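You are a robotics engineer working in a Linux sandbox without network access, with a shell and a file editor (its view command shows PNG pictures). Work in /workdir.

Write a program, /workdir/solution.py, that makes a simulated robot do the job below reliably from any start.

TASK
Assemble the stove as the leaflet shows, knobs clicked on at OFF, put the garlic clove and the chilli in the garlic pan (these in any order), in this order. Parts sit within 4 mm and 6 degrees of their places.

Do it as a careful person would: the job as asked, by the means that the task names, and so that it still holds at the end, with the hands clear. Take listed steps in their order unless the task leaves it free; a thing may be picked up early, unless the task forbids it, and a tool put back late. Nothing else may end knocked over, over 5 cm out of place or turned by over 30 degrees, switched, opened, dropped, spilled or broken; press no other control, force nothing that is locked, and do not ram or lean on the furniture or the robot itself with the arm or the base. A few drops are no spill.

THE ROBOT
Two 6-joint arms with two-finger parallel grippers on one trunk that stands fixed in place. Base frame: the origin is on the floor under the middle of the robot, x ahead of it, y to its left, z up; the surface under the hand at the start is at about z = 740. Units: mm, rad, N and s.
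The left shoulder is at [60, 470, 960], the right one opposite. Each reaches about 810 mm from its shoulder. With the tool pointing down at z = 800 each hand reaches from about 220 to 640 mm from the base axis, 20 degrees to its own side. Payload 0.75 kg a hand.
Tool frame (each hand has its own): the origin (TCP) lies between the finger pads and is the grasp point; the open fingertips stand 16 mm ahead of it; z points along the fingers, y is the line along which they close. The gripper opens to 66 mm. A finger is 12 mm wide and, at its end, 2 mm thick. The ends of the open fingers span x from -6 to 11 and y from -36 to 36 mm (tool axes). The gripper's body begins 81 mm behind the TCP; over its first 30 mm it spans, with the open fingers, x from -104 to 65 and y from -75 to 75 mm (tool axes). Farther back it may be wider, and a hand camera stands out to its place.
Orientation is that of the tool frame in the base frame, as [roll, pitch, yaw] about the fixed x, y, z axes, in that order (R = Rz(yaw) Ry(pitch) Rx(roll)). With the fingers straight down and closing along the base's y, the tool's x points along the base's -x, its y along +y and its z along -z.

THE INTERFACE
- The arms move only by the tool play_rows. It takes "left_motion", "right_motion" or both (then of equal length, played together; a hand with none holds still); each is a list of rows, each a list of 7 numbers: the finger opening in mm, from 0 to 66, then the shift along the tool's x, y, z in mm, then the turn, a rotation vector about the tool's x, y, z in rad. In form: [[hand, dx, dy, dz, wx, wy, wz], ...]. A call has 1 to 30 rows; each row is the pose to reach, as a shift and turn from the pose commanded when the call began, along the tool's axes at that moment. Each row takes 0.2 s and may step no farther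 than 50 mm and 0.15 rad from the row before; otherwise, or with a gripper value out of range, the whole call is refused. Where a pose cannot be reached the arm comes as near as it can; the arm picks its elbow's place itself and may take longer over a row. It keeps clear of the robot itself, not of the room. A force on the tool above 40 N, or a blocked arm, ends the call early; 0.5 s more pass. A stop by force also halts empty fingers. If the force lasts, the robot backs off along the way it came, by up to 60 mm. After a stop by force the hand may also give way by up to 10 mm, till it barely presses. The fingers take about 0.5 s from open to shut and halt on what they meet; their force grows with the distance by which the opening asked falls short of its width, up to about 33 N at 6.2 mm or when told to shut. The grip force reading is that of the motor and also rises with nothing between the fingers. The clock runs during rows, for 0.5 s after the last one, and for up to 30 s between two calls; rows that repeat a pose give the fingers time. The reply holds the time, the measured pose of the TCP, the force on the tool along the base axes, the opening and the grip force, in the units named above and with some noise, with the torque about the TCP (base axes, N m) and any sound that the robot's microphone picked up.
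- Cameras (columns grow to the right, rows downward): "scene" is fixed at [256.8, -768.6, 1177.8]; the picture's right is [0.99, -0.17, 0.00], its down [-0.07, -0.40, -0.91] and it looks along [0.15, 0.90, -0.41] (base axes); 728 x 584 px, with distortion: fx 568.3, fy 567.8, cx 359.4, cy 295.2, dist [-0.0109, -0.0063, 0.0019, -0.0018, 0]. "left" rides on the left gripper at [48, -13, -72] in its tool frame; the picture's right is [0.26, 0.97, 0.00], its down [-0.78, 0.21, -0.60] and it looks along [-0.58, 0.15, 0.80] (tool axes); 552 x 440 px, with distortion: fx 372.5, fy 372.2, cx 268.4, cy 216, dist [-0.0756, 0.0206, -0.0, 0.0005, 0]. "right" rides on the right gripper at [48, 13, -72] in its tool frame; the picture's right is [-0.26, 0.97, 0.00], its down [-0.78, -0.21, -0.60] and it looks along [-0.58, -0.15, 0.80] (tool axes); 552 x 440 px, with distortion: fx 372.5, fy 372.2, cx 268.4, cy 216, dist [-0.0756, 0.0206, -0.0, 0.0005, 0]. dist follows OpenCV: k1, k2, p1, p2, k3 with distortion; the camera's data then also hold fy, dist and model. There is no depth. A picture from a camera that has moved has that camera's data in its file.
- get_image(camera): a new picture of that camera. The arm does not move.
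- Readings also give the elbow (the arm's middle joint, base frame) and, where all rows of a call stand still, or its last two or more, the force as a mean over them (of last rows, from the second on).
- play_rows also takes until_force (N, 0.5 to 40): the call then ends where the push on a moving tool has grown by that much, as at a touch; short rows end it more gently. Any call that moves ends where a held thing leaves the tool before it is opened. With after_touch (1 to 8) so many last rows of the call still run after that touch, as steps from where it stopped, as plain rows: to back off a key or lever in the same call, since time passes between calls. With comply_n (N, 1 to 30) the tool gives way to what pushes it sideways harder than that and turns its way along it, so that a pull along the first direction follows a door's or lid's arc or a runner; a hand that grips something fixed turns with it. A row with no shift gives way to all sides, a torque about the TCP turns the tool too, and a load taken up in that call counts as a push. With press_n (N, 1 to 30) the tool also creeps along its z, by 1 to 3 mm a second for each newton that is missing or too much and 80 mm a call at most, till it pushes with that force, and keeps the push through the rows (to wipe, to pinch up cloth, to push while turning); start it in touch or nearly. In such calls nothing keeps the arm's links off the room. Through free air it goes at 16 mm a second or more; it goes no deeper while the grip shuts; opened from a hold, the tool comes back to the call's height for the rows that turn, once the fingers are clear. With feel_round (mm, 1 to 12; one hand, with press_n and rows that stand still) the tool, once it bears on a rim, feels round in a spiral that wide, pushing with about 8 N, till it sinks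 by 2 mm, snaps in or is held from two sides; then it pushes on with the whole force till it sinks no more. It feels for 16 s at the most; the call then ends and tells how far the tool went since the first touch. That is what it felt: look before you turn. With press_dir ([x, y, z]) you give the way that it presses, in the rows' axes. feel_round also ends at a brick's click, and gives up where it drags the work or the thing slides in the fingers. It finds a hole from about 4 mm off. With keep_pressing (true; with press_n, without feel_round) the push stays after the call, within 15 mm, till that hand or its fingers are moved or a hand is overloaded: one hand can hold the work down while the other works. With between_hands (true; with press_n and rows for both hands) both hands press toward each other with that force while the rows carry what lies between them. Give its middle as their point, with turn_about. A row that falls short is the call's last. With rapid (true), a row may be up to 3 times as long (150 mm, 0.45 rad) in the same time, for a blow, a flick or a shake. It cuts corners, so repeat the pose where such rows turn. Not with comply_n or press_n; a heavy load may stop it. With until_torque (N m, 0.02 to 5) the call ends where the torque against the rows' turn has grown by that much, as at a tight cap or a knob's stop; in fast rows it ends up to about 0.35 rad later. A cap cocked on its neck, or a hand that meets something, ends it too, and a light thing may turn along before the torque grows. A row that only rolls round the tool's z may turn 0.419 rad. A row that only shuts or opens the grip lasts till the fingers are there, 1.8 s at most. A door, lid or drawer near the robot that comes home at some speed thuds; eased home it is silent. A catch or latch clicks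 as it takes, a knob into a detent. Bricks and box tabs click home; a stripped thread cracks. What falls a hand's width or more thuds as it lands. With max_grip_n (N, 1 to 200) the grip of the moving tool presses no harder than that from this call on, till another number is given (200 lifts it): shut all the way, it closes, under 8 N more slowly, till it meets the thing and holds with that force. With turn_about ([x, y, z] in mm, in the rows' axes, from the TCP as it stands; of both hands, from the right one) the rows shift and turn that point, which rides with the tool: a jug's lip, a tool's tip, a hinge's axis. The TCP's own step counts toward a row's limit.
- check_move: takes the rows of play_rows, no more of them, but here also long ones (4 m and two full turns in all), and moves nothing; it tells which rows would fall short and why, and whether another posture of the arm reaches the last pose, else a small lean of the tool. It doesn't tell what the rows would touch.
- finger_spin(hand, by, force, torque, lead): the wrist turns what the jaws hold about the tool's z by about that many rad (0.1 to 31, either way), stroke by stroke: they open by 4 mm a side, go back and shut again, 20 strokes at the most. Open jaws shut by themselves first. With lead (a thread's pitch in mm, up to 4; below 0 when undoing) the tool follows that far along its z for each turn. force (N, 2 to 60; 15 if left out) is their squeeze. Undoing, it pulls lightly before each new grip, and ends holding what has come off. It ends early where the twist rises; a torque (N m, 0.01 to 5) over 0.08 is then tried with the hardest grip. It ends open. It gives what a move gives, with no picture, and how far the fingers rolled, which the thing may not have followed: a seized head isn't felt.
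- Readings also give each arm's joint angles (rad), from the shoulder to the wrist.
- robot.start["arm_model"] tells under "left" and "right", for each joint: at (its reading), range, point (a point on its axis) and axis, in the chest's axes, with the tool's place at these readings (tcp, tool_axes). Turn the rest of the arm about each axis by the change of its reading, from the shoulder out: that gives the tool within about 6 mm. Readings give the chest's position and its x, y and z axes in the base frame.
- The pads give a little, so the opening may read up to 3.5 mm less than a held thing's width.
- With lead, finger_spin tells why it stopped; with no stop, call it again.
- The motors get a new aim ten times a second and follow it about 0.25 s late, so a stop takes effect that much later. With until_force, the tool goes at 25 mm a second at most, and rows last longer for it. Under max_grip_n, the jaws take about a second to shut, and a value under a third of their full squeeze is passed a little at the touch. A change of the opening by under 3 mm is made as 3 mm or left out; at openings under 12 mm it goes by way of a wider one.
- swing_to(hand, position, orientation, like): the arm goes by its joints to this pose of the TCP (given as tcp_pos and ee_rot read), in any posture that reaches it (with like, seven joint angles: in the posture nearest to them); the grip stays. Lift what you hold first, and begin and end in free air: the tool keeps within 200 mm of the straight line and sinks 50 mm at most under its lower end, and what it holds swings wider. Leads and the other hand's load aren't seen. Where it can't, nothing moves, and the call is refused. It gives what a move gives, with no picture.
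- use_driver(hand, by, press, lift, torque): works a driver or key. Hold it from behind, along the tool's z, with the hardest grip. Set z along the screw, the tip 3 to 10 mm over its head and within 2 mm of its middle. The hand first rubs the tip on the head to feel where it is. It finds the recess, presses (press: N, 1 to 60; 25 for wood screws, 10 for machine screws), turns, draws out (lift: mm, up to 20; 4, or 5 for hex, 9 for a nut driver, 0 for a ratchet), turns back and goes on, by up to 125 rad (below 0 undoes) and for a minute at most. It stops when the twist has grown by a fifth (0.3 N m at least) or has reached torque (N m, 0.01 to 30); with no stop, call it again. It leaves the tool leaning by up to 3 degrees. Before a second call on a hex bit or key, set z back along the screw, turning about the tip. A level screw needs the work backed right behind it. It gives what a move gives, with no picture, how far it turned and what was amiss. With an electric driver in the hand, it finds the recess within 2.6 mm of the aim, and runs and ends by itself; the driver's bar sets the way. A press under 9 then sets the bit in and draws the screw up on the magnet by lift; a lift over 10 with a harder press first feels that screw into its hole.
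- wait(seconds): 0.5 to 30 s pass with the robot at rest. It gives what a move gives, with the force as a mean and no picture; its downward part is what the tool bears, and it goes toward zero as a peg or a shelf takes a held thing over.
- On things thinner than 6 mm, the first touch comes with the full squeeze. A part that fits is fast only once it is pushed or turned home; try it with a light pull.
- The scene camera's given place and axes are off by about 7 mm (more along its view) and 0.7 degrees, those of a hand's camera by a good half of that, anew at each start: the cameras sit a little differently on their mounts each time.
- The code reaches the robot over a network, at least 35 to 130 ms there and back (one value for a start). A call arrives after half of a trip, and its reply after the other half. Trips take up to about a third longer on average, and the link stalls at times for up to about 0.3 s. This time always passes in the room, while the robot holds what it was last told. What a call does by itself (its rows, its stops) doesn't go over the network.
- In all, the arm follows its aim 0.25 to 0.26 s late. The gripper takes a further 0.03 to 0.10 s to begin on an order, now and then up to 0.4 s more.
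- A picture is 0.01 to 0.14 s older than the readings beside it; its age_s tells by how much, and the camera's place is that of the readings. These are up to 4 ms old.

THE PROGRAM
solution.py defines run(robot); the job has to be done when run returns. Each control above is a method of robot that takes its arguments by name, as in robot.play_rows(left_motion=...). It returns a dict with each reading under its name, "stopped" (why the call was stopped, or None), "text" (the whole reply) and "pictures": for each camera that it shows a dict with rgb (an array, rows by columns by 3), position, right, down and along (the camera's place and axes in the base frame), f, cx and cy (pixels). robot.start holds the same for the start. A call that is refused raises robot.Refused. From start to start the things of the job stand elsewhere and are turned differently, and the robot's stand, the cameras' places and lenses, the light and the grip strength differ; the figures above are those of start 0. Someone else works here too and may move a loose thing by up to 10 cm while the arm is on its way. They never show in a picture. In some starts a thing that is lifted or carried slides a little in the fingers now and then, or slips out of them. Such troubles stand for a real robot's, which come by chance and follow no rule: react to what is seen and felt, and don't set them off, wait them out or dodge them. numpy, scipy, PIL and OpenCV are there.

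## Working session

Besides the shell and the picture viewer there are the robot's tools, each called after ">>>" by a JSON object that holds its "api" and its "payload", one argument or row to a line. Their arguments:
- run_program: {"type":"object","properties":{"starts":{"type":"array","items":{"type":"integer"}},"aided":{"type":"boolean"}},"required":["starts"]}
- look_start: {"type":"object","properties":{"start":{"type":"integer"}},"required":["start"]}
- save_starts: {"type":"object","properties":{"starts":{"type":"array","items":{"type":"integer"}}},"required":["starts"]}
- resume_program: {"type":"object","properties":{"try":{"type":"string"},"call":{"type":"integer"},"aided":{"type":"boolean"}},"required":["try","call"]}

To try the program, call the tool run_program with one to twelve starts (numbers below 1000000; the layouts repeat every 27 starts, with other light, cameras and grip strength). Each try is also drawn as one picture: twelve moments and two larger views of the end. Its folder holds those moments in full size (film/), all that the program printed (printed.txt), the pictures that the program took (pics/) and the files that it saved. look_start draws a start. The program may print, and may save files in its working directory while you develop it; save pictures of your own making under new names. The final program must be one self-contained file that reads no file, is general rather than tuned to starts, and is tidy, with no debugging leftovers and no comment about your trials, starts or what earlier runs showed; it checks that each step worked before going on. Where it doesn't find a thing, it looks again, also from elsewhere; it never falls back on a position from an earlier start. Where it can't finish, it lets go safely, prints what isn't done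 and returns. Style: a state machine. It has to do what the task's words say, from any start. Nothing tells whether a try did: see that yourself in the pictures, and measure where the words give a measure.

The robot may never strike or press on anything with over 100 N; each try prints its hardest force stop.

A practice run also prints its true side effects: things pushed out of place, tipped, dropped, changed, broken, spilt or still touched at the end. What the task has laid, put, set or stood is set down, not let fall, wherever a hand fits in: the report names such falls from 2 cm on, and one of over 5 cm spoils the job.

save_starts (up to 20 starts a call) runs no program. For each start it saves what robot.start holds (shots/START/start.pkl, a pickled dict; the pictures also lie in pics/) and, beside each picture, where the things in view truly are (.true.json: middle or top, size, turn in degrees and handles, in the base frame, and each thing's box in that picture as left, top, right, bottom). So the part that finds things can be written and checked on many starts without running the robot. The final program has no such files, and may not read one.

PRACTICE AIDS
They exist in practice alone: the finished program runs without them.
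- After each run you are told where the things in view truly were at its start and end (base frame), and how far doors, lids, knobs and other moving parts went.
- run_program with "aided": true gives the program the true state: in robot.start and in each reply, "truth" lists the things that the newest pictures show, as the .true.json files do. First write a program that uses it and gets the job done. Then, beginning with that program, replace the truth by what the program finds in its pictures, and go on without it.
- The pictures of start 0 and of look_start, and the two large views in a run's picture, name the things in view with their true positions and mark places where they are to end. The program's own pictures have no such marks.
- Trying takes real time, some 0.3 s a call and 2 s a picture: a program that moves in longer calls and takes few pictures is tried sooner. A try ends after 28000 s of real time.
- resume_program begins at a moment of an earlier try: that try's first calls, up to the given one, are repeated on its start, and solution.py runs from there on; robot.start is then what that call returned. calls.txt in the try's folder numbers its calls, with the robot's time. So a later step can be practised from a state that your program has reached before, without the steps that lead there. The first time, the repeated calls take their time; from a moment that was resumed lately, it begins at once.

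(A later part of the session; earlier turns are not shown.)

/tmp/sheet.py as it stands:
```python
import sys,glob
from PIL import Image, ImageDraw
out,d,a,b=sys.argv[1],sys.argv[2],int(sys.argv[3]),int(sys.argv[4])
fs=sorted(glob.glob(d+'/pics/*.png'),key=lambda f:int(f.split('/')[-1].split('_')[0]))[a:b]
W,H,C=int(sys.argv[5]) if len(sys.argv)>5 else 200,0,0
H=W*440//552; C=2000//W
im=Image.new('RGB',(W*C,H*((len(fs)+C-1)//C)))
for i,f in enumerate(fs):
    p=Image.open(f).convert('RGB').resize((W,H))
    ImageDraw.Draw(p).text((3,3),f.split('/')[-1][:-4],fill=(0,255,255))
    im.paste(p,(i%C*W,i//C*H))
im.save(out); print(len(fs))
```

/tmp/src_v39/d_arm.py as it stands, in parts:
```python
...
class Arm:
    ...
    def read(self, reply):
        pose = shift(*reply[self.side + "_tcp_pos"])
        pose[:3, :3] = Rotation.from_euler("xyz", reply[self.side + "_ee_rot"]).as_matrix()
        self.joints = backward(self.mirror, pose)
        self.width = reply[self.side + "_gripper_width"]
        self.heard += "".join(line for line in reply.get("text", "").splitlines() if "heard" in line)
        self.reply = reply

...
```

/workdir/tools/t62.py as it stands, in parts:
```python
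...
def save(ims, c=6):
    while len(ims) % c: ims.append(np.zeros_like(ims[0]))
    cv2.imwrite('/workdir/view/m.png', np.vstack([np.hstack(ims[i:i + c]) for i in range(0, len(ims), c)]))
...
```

```bash
cd /workdir && python3 - <<'E'
import re
src=open('/tmp/end40.py').read()
tail=src[src.index('for s,('):]
import numpy as np
D={
324:((429,287,-89),dict(bowl=[(468,159),(463,415)],sup=[(468,156),(462,417)],head=[(462,417),(466,157)],cap=[(462,416),(466,156)],spoon=[(430,287)],knob=[(323,415),(327,155)],pan=[(468,156)])),
325:((411,182,-94),dict(bowl=[(439,53),(454,307)],sup=[(438,50),(453,309)],head=[(454,310),(438,50)],cap=[(454,310),(439,51)],spoon=[(411,181)],knob=[(299,59),(315,319)],pan=[(437,51)])),
326:((367,240,-90),dict(bowl=[(399,112),(403,367)],sup=[(402,110),(403,369)],head=[(402,109)],cap=[(403,369),(402,109)],spoon=[(366,240)],knob=[(264,370),(262,110)],pan=[(401,108)])),
1001:((367,240,-90),dict(bowl=[(402,112),(404,367)],sup=[(401,110),(402,370)],head=[(401,109)],cap=[(401,109)],spoon=[(367,239)],knob=[(264,370),(262,110)],pan=[(401,109)])),
2002:((464,279,-91),dict(bowl=[(499,150),(501,407)],sup=[(498,147),(501,409)],head=[(501,408),(497,148)],cap=[(502,408),(498,148)],spoon=[(464,279)],knob=[(361,410),(358,150)],pan=[(497,148)])),
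3003:((385,251,-89),dict(bowl=[(422,124),(419,380)],sup=[(424,122),(419,382)],head=[(419,382),(423,121)],cap=[(420,382),(423,122)],spoon=[(387,251)],knob=[(280,380),(283,120)],pan=[(422,122)])),
4004:((415,281,-88),dict(bowl=[(455,154),(448,409)],sup=[(455,152),(447,411)],head=[(447,411),(454,152)],cap=[(447,411),(455,151)],spoon=[(415,280)],knob=[(308,407),(315,147)],pan=[(454,151)])),
5005:((408,325,-91),dict(bowl=[(445,454)],sup=[(441,194),(443,455)],head=[(444,455)],cap=[(444,455)],spoon=[(406,326)],knob=[(302,196),(305,456)],pan=[(439,194)])),
6006:((359,227,-91),dict(bowl=[(396,354),(394,99)],sup=[(397,356),(392,96)],head=[(393,96)],cap=[(395,356),(393,95)],spoon=[(361,227)],knob=[(257,358),(254,98)],pan=[(395,97)])),
7007:((409,279,-91),dict(bowl=[(444,150),(447,406)],sup=[(443,148),(446,408)],head=[(445,408),(442,148)],cap=[(446,408),(443,147)],spoon=[(409,279)],knob=[(306,410),(303,150)],pan=[(440,148)])),
8008:((409,231,-89),dict(bowl=[(446,104),(442,359)],sup=[(442,361),(446,101)],head=[(446,101)],cap=[(443,361),(446,101)],spoon=[(410,230)],knob=[(303,360),(307,100)],pan=[(446,102)])),
9009:((373,140,-84),dict(bowl=[(421,17),(394,271)],sup=[(394,273),(422,14)],head=[(394,273),(421,14)],cap=[(394,274)],spoon=[(372,141)],knob=[(256,258),(283,0)],pan=[(422,14)])),
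}
exec(tail)
E
for d in runs/041_start*; do echo -n "$d "; ls $d/pics/*.png | wc -l; done; python3 /tmp/sheet.py /tmp/s1.png runs/041_start325 20 200 142
```

```text
324 bowl 2.2/2.9  sup 2.4/0.7  head 0.7/0.7  cap 1.6/1.7  spoon 1.0  knob 0.3/0.4  pan 2.4
325 bowl 3.8/2.4  sup 1.2/2.0  head 1.2/1.2  cap 1.2/2.4  spoon 1.0  knob 1.0/1.3  pan 1.1
326 bowl 3.6/3.2  sup 0.0/1.4  head 1.0  cap 1.4/1.0  spoon 1.0  knob 1.0/1.0  pan 2.2
1001 bowl 2.0/3.6  sup 1.0/0.0  head 1.4  cap 1.4  spoon 1.0  knob 1.0/1.0  pan 1.4
2002 bowl 2.8/1.4  sup 1.9/0.7  head 0.5/0.5  cap 0.8/1.3  spoon 0.0  knob 1.5/0.9  pan 0.5
3003 bowl 2.4/2.0  sup 1.8/1.3  head 1.3/1.0  cap 2.3/0.8  spoon 2.0  knob 1.5/0.8  pan 0.5
4004 bowl 1.8/4.1  sup 0.6/1.9  head 1.9/0.6  cap 1.9/1.4  spoon 1.0  knob 1.5/0.8  pan 1.4
5005 bowl 0.5  sup 0.5/2.3  head 1.4  cap 1.4  spoon 2.2  knob 0.9/1.5  pan 1.8
6006 bowl 2.4/3.4  sup 0.8/0.5  head 1.3  cap 1.3/1.9  spoon 2.0  knob 0.8/1.5  pan 3.3
7007 bowl 2.8/2.5  sup 1.3/0.5  head 1.3/0.5  cap 0.5/1.9  spoon 0.0  knob 1.5/0.9  pan 1.8
8008 bowl 2.4/2.6  sup 0.7/0.7  head 0.7  cap 1.4/0.7  spoon 1.4  knob 0.9/0.8  pan 0.5
9009 bowl 2.7/2.0  sup 0.2/0.7  head 0.2/0.5  cap 1.1  spoon 1.4  knob 0.4/0.2  pan 0.7
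runs/041_start1001 165
runs/041_start2002 162
runs/041_start3003 143
runs/041_start324 139
runs/041_start325 190
runs/041_start326 168
runs/041_start4004 152
runs/041_start5005 155
runs/041_start6006 171
runs/041_start7007 162
runs/041_start8008 148
runs/041_start9009 144
170
```

View /tmp/s1.png

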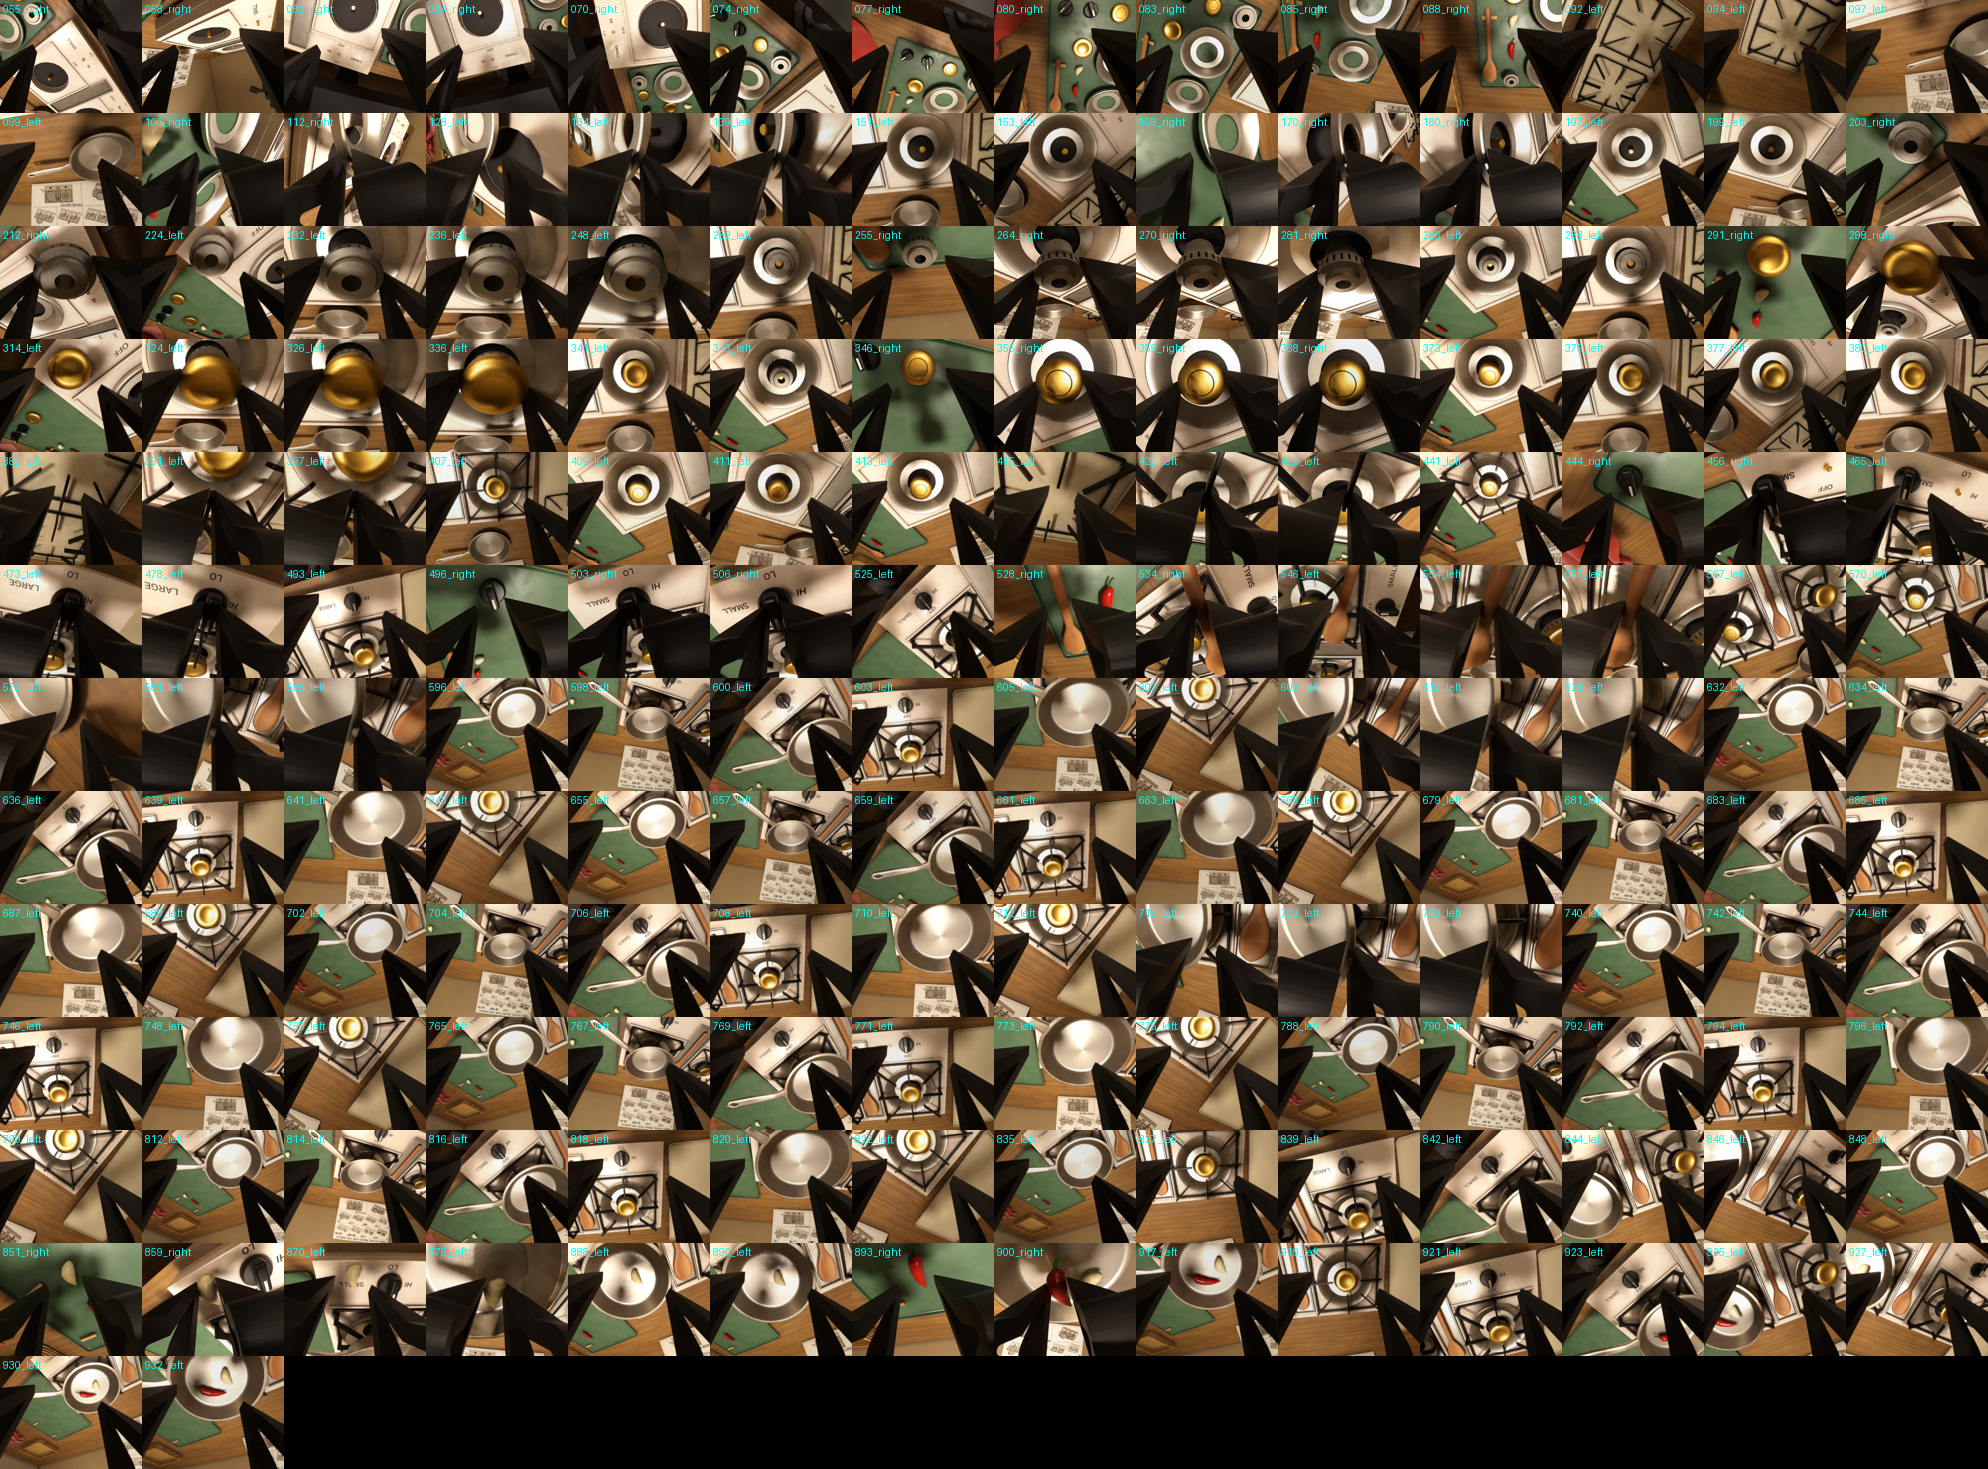

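```bash
cd /workdir && cat > /tmp/refit.py <<'E'
import numpy as np,re
rng=np.random.default_rng(0)
D={}
ns={}
exec(open('/tmp/end40.py').read().split('for s,(')[0],ns); D.update(ns['D'])
D.update({
324:((429,287,-89),dict(bowl=[(468,159),(463,415)],head=[(462,417),(466,157)],knob=[(323,415),(327,155)],pan=[(468,156)])),
325:((411,182,-94),dict(bowl=[(439,53),(454,307)],head=[(454,310),(438,50)],knob=[(299,59),(315,319)],pan=[(437,51)])),
326:((367,240,-90),dict(bowl=[(399,112),(403,367)],head=[(402,109)],knob=[(264,370),(262,110)],pan=[(401,108)])),
1001:((367,240,-90),dict(bowl=[(402,112),(404,367)],head=[(401,109)],knob=[(264,370),(262,110)],pan=[(401,109)])),
2002:((464,279,-91),dict(bowl=[(499,150),(501,407)],head=[(501,408),(497,148)],knob=[(361,410),(358,150)],pan=[(497,148)])),
3003:((385,251,-89),dict(bowl=[(422,124),(419,380)],head=[(419,382),(423,121)],knob=[(280,380),(283,120)],pan=[(422,122)])),
4004:((415,281,-88),dict(bowl=[(455,154),(448,409)],head=[(447,411),(454,152)],knob=[(308,407),(315,147)],pan=[(454,151)])),
5005:((408,325,-91),dict(bowl=[(445,454)],head=[(444,455)],knob=[(302,196),(305,456)],pan=[(439,194)])),
6006:((359,227,-91),dict(bowl=[(396,354),(394,99)],head=[(393,96)],knob=[(257,358),(254,98)],pan=[(395,97)])),
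7007:((409,279,-91),dict(bowl=[(444,150),(447,406)],head=[(445,408),(442,148)],knob=[(306,410),(303,150)],pan=[(440,148)])),
8008:((409,231,-89),dict(bowl=[(446,104),(442,359)],head=[(446,101)],knob=[(303,360),(307,100)],pan=[(446,102)])),
9009:((373,140,-84),dict(bowl=[(421,17),(394,271)],head=[(394,273),(421,14)],knob=[(256,258),(283,0)],pan=[(422,14)])),
})
N=200000
for s,((x,y,a),P) in D.items():
    X=x+rng.uniform(-.5,.5,N);Y=y+rng.uniform(-.5,.5,N);T=np.radians(a+90+rng.uniform(-.5,.5,N))
    c,sn=np.cos(T),np.sin(T)
    def loc(p,jit=True):
        px=p[0]+rng.uniform(-.5,.5,N)-X;py=p[1]+rng.uniform(-.5,.5,N)-Y
        return c*px+sn*py,-sn*px+c*py
    w=np.ones(N)
    for p in P.get('knob',[]):
        u,v=loc(p); w*=np.exp(-((u+104)**2+(abs(v)-130)**2)/(2*.2**2))
    for p in P.get('head',[]):
        u,v=loc(p); w*=np.exp(-((u-35)**2+(abs(v)-130)**2)/(2*.6**2))
    w/=w.sum(); o=[]
    for k in('bowl','pan'):
        for p in P[k]:
            u,v=loc(p); du,dv=u-35,v-130*np.sign(v); d=np.hypot(du,dv); m=(w*d).sum()
            o.append('%s %s (%.1f,%.1f) %.1f±%.1f'%(k,'L' if v[0]>0 else 'S',(w*du).sum(),(w*dv).sum(),m,np.sqrt((w*(d-m)**2).sum())))
    print(s,' | '.join(o))
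E
python3 /tmp/refit.py; grep -n -i "bowl" solution.py | head -60
```

```text
312 bowl S (2.9,1.1) 3.1±0.4 | bowl L (-1.9,-0.9) 2.1±0.4 | pan S (-0.1,-1.9) 2.0±0.4
313 bowl S (0.3,2.4) 2.5±0.4 | bowl L (0.6,-2.6) 2.7±0.4 | pan S (-1.8,-0.6) 1.9±0.4
314 bowl S (1.5,2.0) 2.5±0.4 | bowl L (2.0,-1.9) 2.8±0.5 | pan S (-0.6,0.1) 0.7±0.3
315 bowl S (1.1,2.6) 2.8±0.4 | bowl L (-0.3,0.1) 0.6±0.3 | pan S (0.8,-0.4) 1.0±0.4
316 bowl S (1.1,2.0) 2.3±0.4 | bowl L (0.9,-2.0) 2.2±0.4 | pan S (0.1,1.0) 1.1±0.4
317 bowl S (0.2,2.5) 2.6±0.3 | bowl L (-0.0,0.6) 0.7±0.3 | pan S (0.3,0.5) 0.7±0.3
318 bowl S (-0.2,2.1) 2.2±0.4 | pan S (0.8,2.2) 2.3±0.4
319 bowl S (0.3,2.0) 2.0±0.4 | bowl L (0.3,-2.6) 2.6±0.3 | pan S (-0.8,-1.0) 1.3±0.4
320 bowl S (-0.7,1.3) 1.5±0.3 | bowl L (1.2,-1.1) 1.7±0.4 | pan S (-1.7,0.3) 1.8±0.4
321 bowl S (-0.3,1.9) 2.0±0.4 | bowl L (0.1,-2.0) 2.1±0.4 | pan S (-1.2,-0.1) 1.3±0.4
322 bowl S (1.1,2.5) 2.7±0.4 | bowl L (0.3,-1.5) 1.6±0.4 | pan S (0.1,-1.5) 1.6±0.4
323 bowl S (0.8,2.4) 2.6±0.5 | bowl L (1.2,-2.6) 3.0±0.6 | pan S (-0.3,0.4) 0.9±0.4
324 bowl S (2.0,1.7) 2.6±0.4 | bowl L (1.0,-2.3) 2.5±0.4 | pan S (2.0,-1.3) 2.4±0.4
325 bowl S (1.2,2.8) 3.0±0.4 | bowl L (0.2,-2.8) 2.8±0.3 | pan S (-0.7,0.6) 1.0±0.3
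326 bowl S (-2.3,2.5) 3.4±0.3 | bowl L (0.2,-2.5) 2.5±0.3 | pan S (-0.3,-1.5) 1.5±0.3
1001 bowl S (0.8,2.6) 2.7±0.3 | bowl L (1.2,-2.4) 2.7±0.4 | pan S (-0.2,-0.4) 0.6±0.3
2002 bowl S (1.9,1.7) 2.5±0.4 | bowl L (0.7,-1.3) 1.5±0.4 | pan S (-0.1,-0.4) 0.6±0.3
3003 bowl S (0.1,2.4) 2.5±0.4 | bowl L (0.2,-1.6) 1.6±0.4 | pan S (0.1,0.4) 0.6±0.3
4004 bowl S (0.9,2.3) 2.5±0.3 | bowl L (1.5,-2.6) 3.0±0.3 | pan S (-0.1,-0.7) 0.8±0.3
5005 bowl L (0.9,-0.5) 1.1±0.4 | pan S (-2.3,-0.6) 2.4±0.4
6006 bowl L (0.2,-2.4) 2.4±0.4 | bowl S (1.2,2.6) 2.9±0.4 | pan S (2.2,0.6) 2.3±0.4
7007 bowl S (1.8,1.7) 2.5±0.4 | bowl L (1.8,-2.3) 3.0±0.4 | pan S (-2.1,-0.4) 2.2±0.4
8008 bowl S (0.2,2.3) 2.3±0.4 | bowl L (-0.2,-2.7) 2.7±0.4 | pan S (0.2,0.3) 0.6±0.3
9009 bowl S (0.0,2.8) 2.8±0.4 | bowl L (-0.3,-1.8) 1.9±0.4 | pan S (0.7,-0.3) 0.9±0.4
469:HEAD_Z, BOWL_Z, CAP_Z, GRATE_Z = 784.6, 792.2, 821.8, 844.0
1024:BOWL = Kind("drip bowl", ring(75.8, 25.5, count=72) + ring(32.7, 2.5, count=48)
1051:BOWL.may_lie((0.15, 0.35, 0.55), guesses=25)
1301:    steps = [Step(f"drip bowl in the {name} well", BOWL, [Place(burner(side, BOWL_Z), 26, 13.5, 12, tolerance=3.3)],
1451:def bowl_press(arm, scene, bowl, goal):
1452:    """The same for a press with shut fingers on that side of a drip bowl's rim which rides up on the well's edge."""
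1453:    half = (bowl.pose - goal)[:3, 3] * [0.5, 0.5, 0]
1455:    spot = apply(upright(*goal[:3, 3], bearing), BOWL.rim) + half
1456:    cost, end = min(((effort(arm, scene, bowl, bowl.pose, moved(tool, back)), tool)
1508:TRAY_KINDS = (BOWL, LARGE_HEAD, SMALL_HEAD, LARGE_CAP, SMALL_CAP, KNOB, SPOON, GARLIC, CHILLI)
1650:        return State.CENTRE if near and (step.kind is BOWL or step.nudges % 5) else State.PLAN
1935:        """Presses a drip bowl home with the fingertips, or pushes the pan home with the pad of an open finger."""
1938:        planner, opening = (pan_push, PUSH_GAPE) if step.kind is PAN else (bowl_press, 0.0)
```

```bash
cd /workdir && for s in 326 1001 2002 6006 7007 5005; do python3 /tmp/sheet.py /tmp/s_$s.png runs/041_start$s 32 200 133; done
```

```text
136
133
130
139
130
123
```

View /tmp/s_326.png

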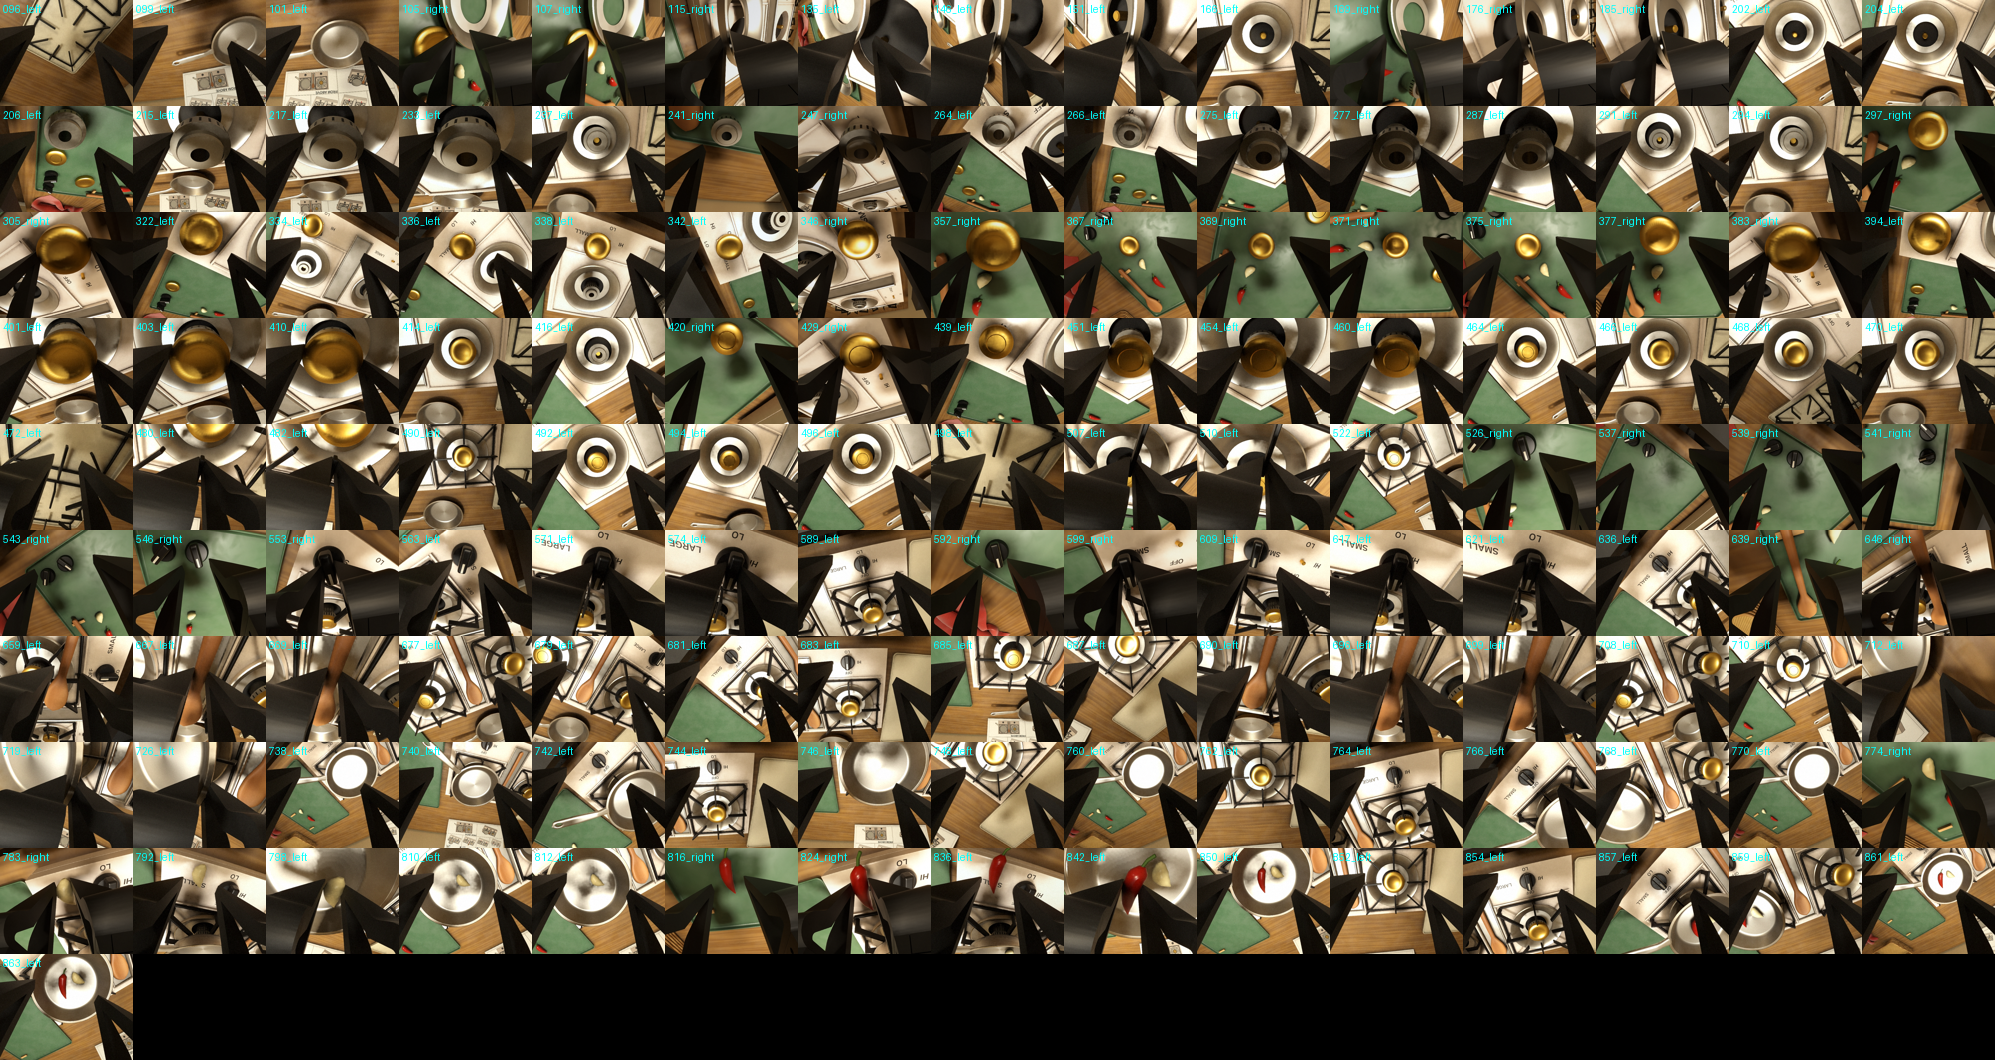

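View /tmp/s_1001.png

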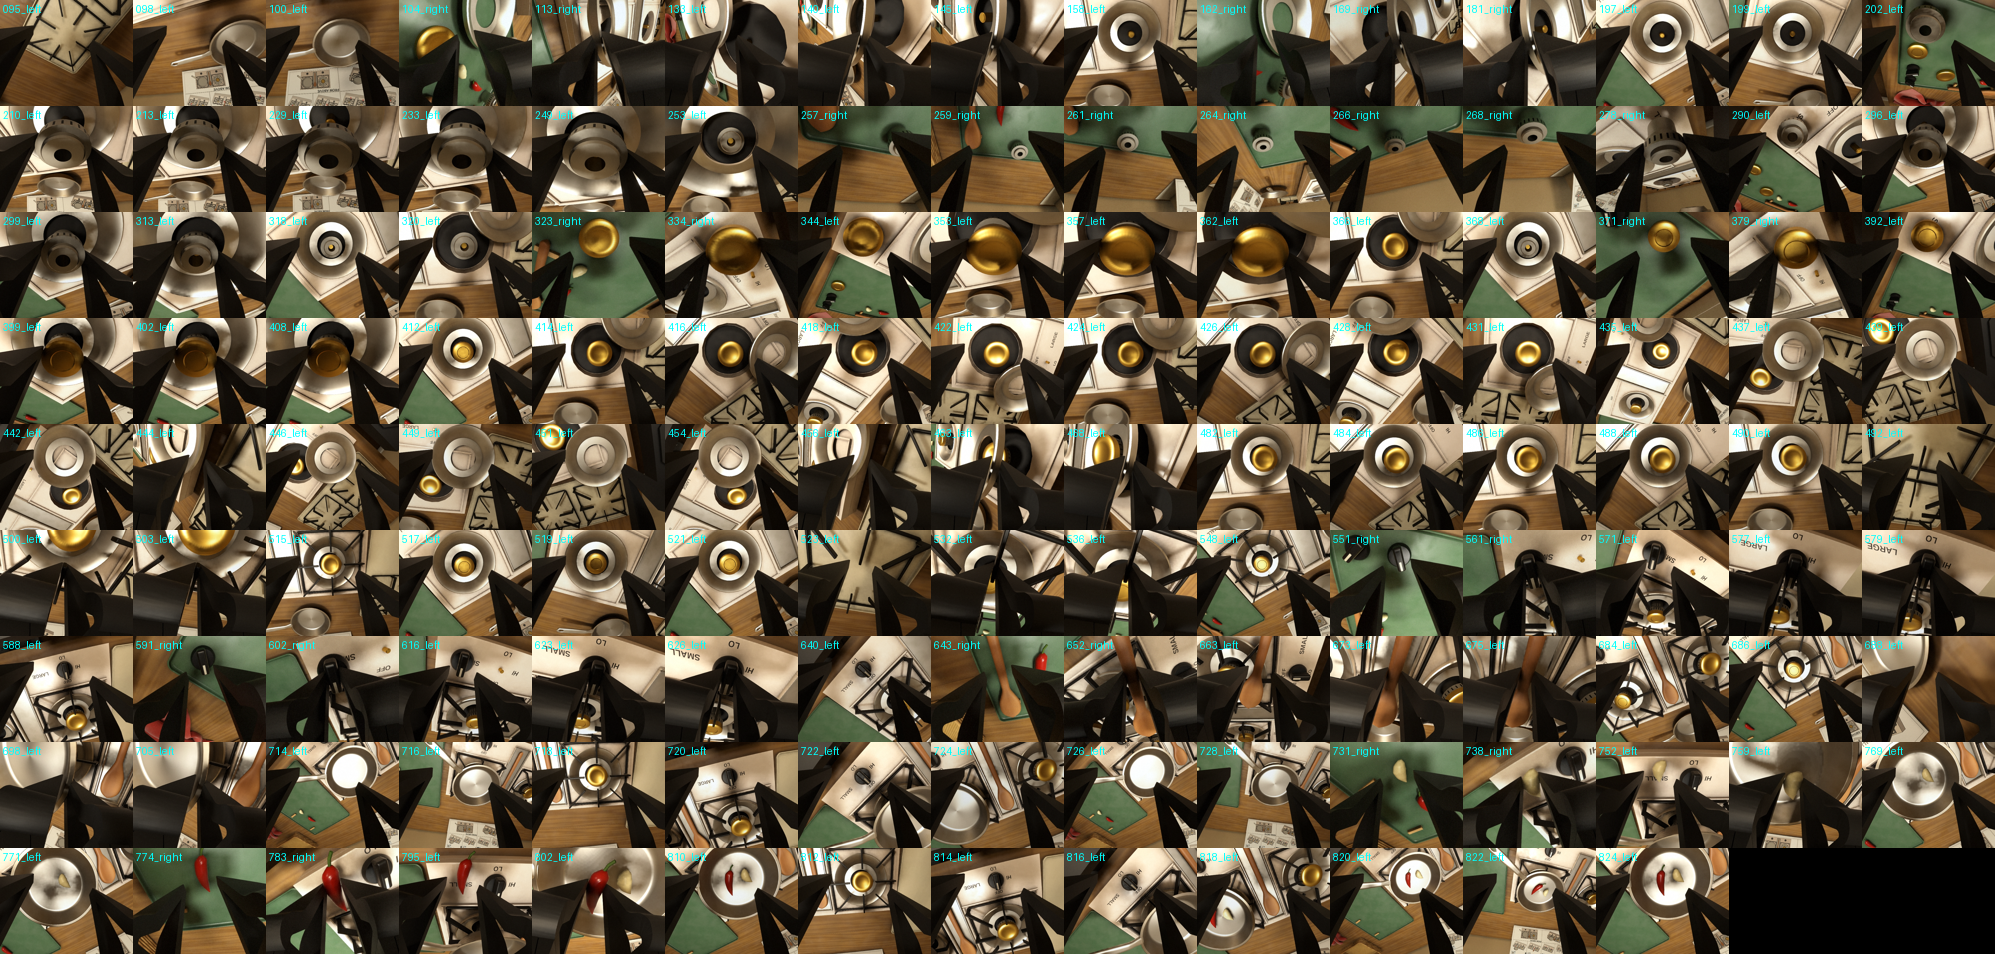

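View /tmp/s_6006.png

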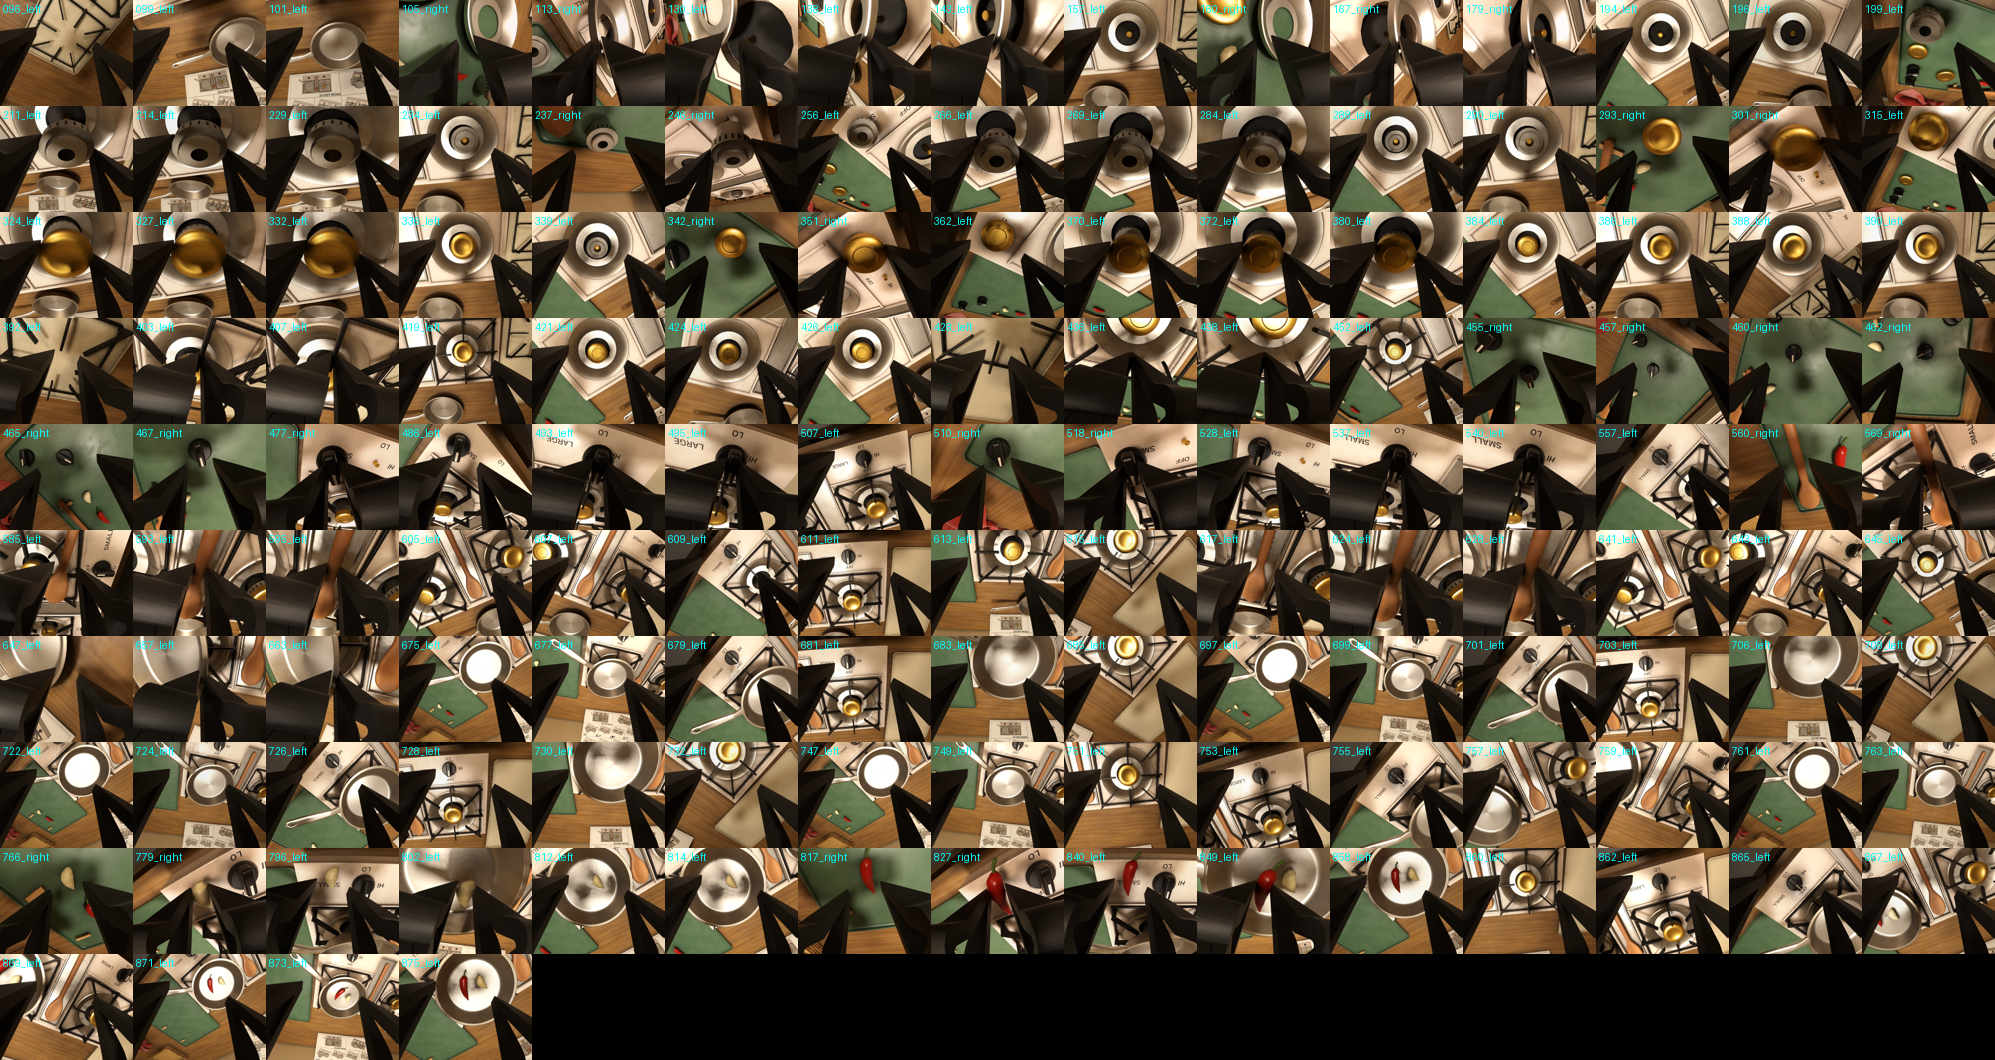

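```bash
cd /workdir && python3 - <<'E'
from PIL import Image, ImageDraw
d='runs/041_start1001/pics/'
fs=['199_left','210_left','213_left','229_left','233_left','249_left','253_left','320_left']
im=Image.new('RGB',(500*4,398*2))
for i,f in enumerate(fs):
    p=Image.open(d+f+'.png').convert('RGB').resize((500,398)); ImageDraw.Draw(p).text((4,4),f,fill=(0,255,255)); im.paste(p,(i%4*500,i//4*398))
im.save('/tmp/a.png')
E
sed -n 170,225p runs/041_start1001/calls.txt | tr '\n' ';'; echo; cat build.sh; ls src tools; grep -n "def \|^class " src/i_*.py
```

```text
170 387.6 s play_rows;171 389.4 s play_rows;172 390.4 s play_rows;173 391.9 s play_rows;174 393.7 s play_rows;175 400.5 s play_rows;176 401.5 s play_rows;177 401.6 s get_image;178 403.7 s play_rows;179 404.7 s play_rows;180 404.8 s get_image;181 406.6 s play_rows;182 407.8 s play_rows;183 408.9 s play_rows;184 409.9 s play_rows;185 410.9 s play_rows;186 411.9 s play_rows;187 413.0 s play_rows;188 414.0 s play_rows;189 415.1 s play_rows;190 416.1 s play_rows;191 417.9 s play_rows;192 419.7 s play_rows;193 420.5 s swing_to;194 422.4 s play_rows;195 422.5 s get_image;196 424.4 s play_rows;197 425.4 s play_rows;198 426.4 s play_rows;199 426.6 s get_image;200 428.2 s play_rows;201 429.3 s play_rows;202 430.3 s play_rows;203 431.3 s play_rows;204 432.4 s play_rows;205 433.6 s play_rows;206 434.6 s play_rows;207 435.9 s play_rows;208 437.1 s play_rows;209 438.1 s play_rows;210 439.2 s play_rows;211 440.2 s play_rows;212 441.2 s play_rows;213 442.3 s play_rows;214 442.4 s get_image;215 444.3 s play_rows;216 446.1 s play_rows;217 448.4 s play_rows;218 448.5 s get_image;219 453.6 s play_rows;220 457.8 s play_rows;221 457.9 s get_image;222 460.6 s play_rows;223 460.7 s get_image;224 473.0 s play_rows;225 473.1 s get_image;
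#!/bin/bash
cd /workdir; cat src/*.py > solution.py
if [ -n "$1" ]; then cat dev/log.py >> solution.py; for f in "$@"; do cat dev/$f.py >> solution.py; done; fi
python3 -c "
import os,tempfile; src=open('solution.py').read(); os.chdir(tempfile.mkdtemp()); exec(compile(src,'solution.py','exec'))" && wc -l solution.py
src:
a_geometry.py
b_vision.py
c_stove.py
d_arm.py
e_parts.py
f_scene.py
g_setup.py
h_plan.py
i_job.py

tools:
ba.py
base.py
c2.py
calls.py
cam.py
circ.py
core.py
crops.py
e1.py
e2.py
e3.py
e4.py
e5.py
e_a1.py
e_a2.py
e_a3.py
e_a4.py
ed.py
ev.py
fingers.py
fit.py
idn.py
jm.py
jumps.py
kin.py
lagfit.py
lay.py
leaf.py
leaf2.py
lg.py
marks.py
mfit.py
mkresume.py
mnt.py
mont.py
parts.py
pics.py
pl.py
plan1.py
prof.py
proto.py
reg.py
rl.py
slips.py
stove_ba.py
t1.py
t10.py
t100.py
t101.py
t102.py
t103.py
t104.py
t104b.py
t105.py
t106.py
t107.py
t108.py
t109.py
t11.py
t110.py
t111.py
t112.py
t113.py
t114.py
t115.py
t116.py
t117.py
t118.py
t119.py
t12.py
t120.py
t13.py
t14.py
t15.py
t16.py
t17.py
t18.py
t19.py
t2.py
t20.py
t21.py
t22.py
t23.py
t24.py
t3.py
t30.py
t31.py
t32.py
t33.py
t34.py
t35.py
t36.py
t37.py
t4.py
t40.py
t41.py
t42.py
t43.py
t44.py
t45.py
t5.py
t50.py
t51.py
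t52.py
t6.py
t60.py
t61.py
t62.py
t63.py
t64.py
t65.py
t66.py
t67.py
t68.py
t69.py
t7.py
t70.py
t71.py
t72.py
t73.py
t74.py
t75.py
t76.py
t77.py
t78.py
t79.py
t8.py
t80.py
t81.py
t82.py
t9.py
t90.py
t91.py
t92.py
t93.py
t94.py
t95.py
t96.py
t97.py
t98.py
t99.py
tp.py
5:class State(enum.Enum):
10:class Stopped(Exception):
24:class Job:
27:    def __init__(self, robot):
35:    def run(self):
50:    def park(self):
57:    def travel(self, arm, goal):
68:    def load(self):
72:    def look(self, corrected=True):
85:    def bare(self, view):
90:    def relocate(self):
107:    def look_at(self, target, distance, swing=0.0, arms=None, corrected=True, exposed=False):
117:    def note_things(self, view, kinds, centre, radius):
125:    def missing(self):
131:    def guesses(self, view, centre, radius):
137:    def examine(self, guess):
152:    def verdict(self):
160:    def track(self, view, thing, tilt=0.01):
170:    def inspect(self, step):
186:    def sight_load(self):
199:    def holding(self):
202:    def resting(self):
206:    def over_goal(self, height):
215:    def height(self):
218:    def bring(self, height, tolerance=None):
225:    def push(self, force, **options):
234:    def astray(self, height):
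243:    def let_go(self, opening, overlap=0.0):
255:    def try_again(self):
265:    def calibrate(self):
293:    def survey(self):
306:    def plan(self):
324:    def seek(self):
346:    def approach(self):
360:    def grasp(self):
381:    def carry(self):
391:    def set_down(self):
412:    def click(self):
427:    def release(self):
436:    def check(self):
442:    def centre(self):
468:    def recover(self):
482:    def review(self):
499:    def finish(self):
509:def run(robot):
```

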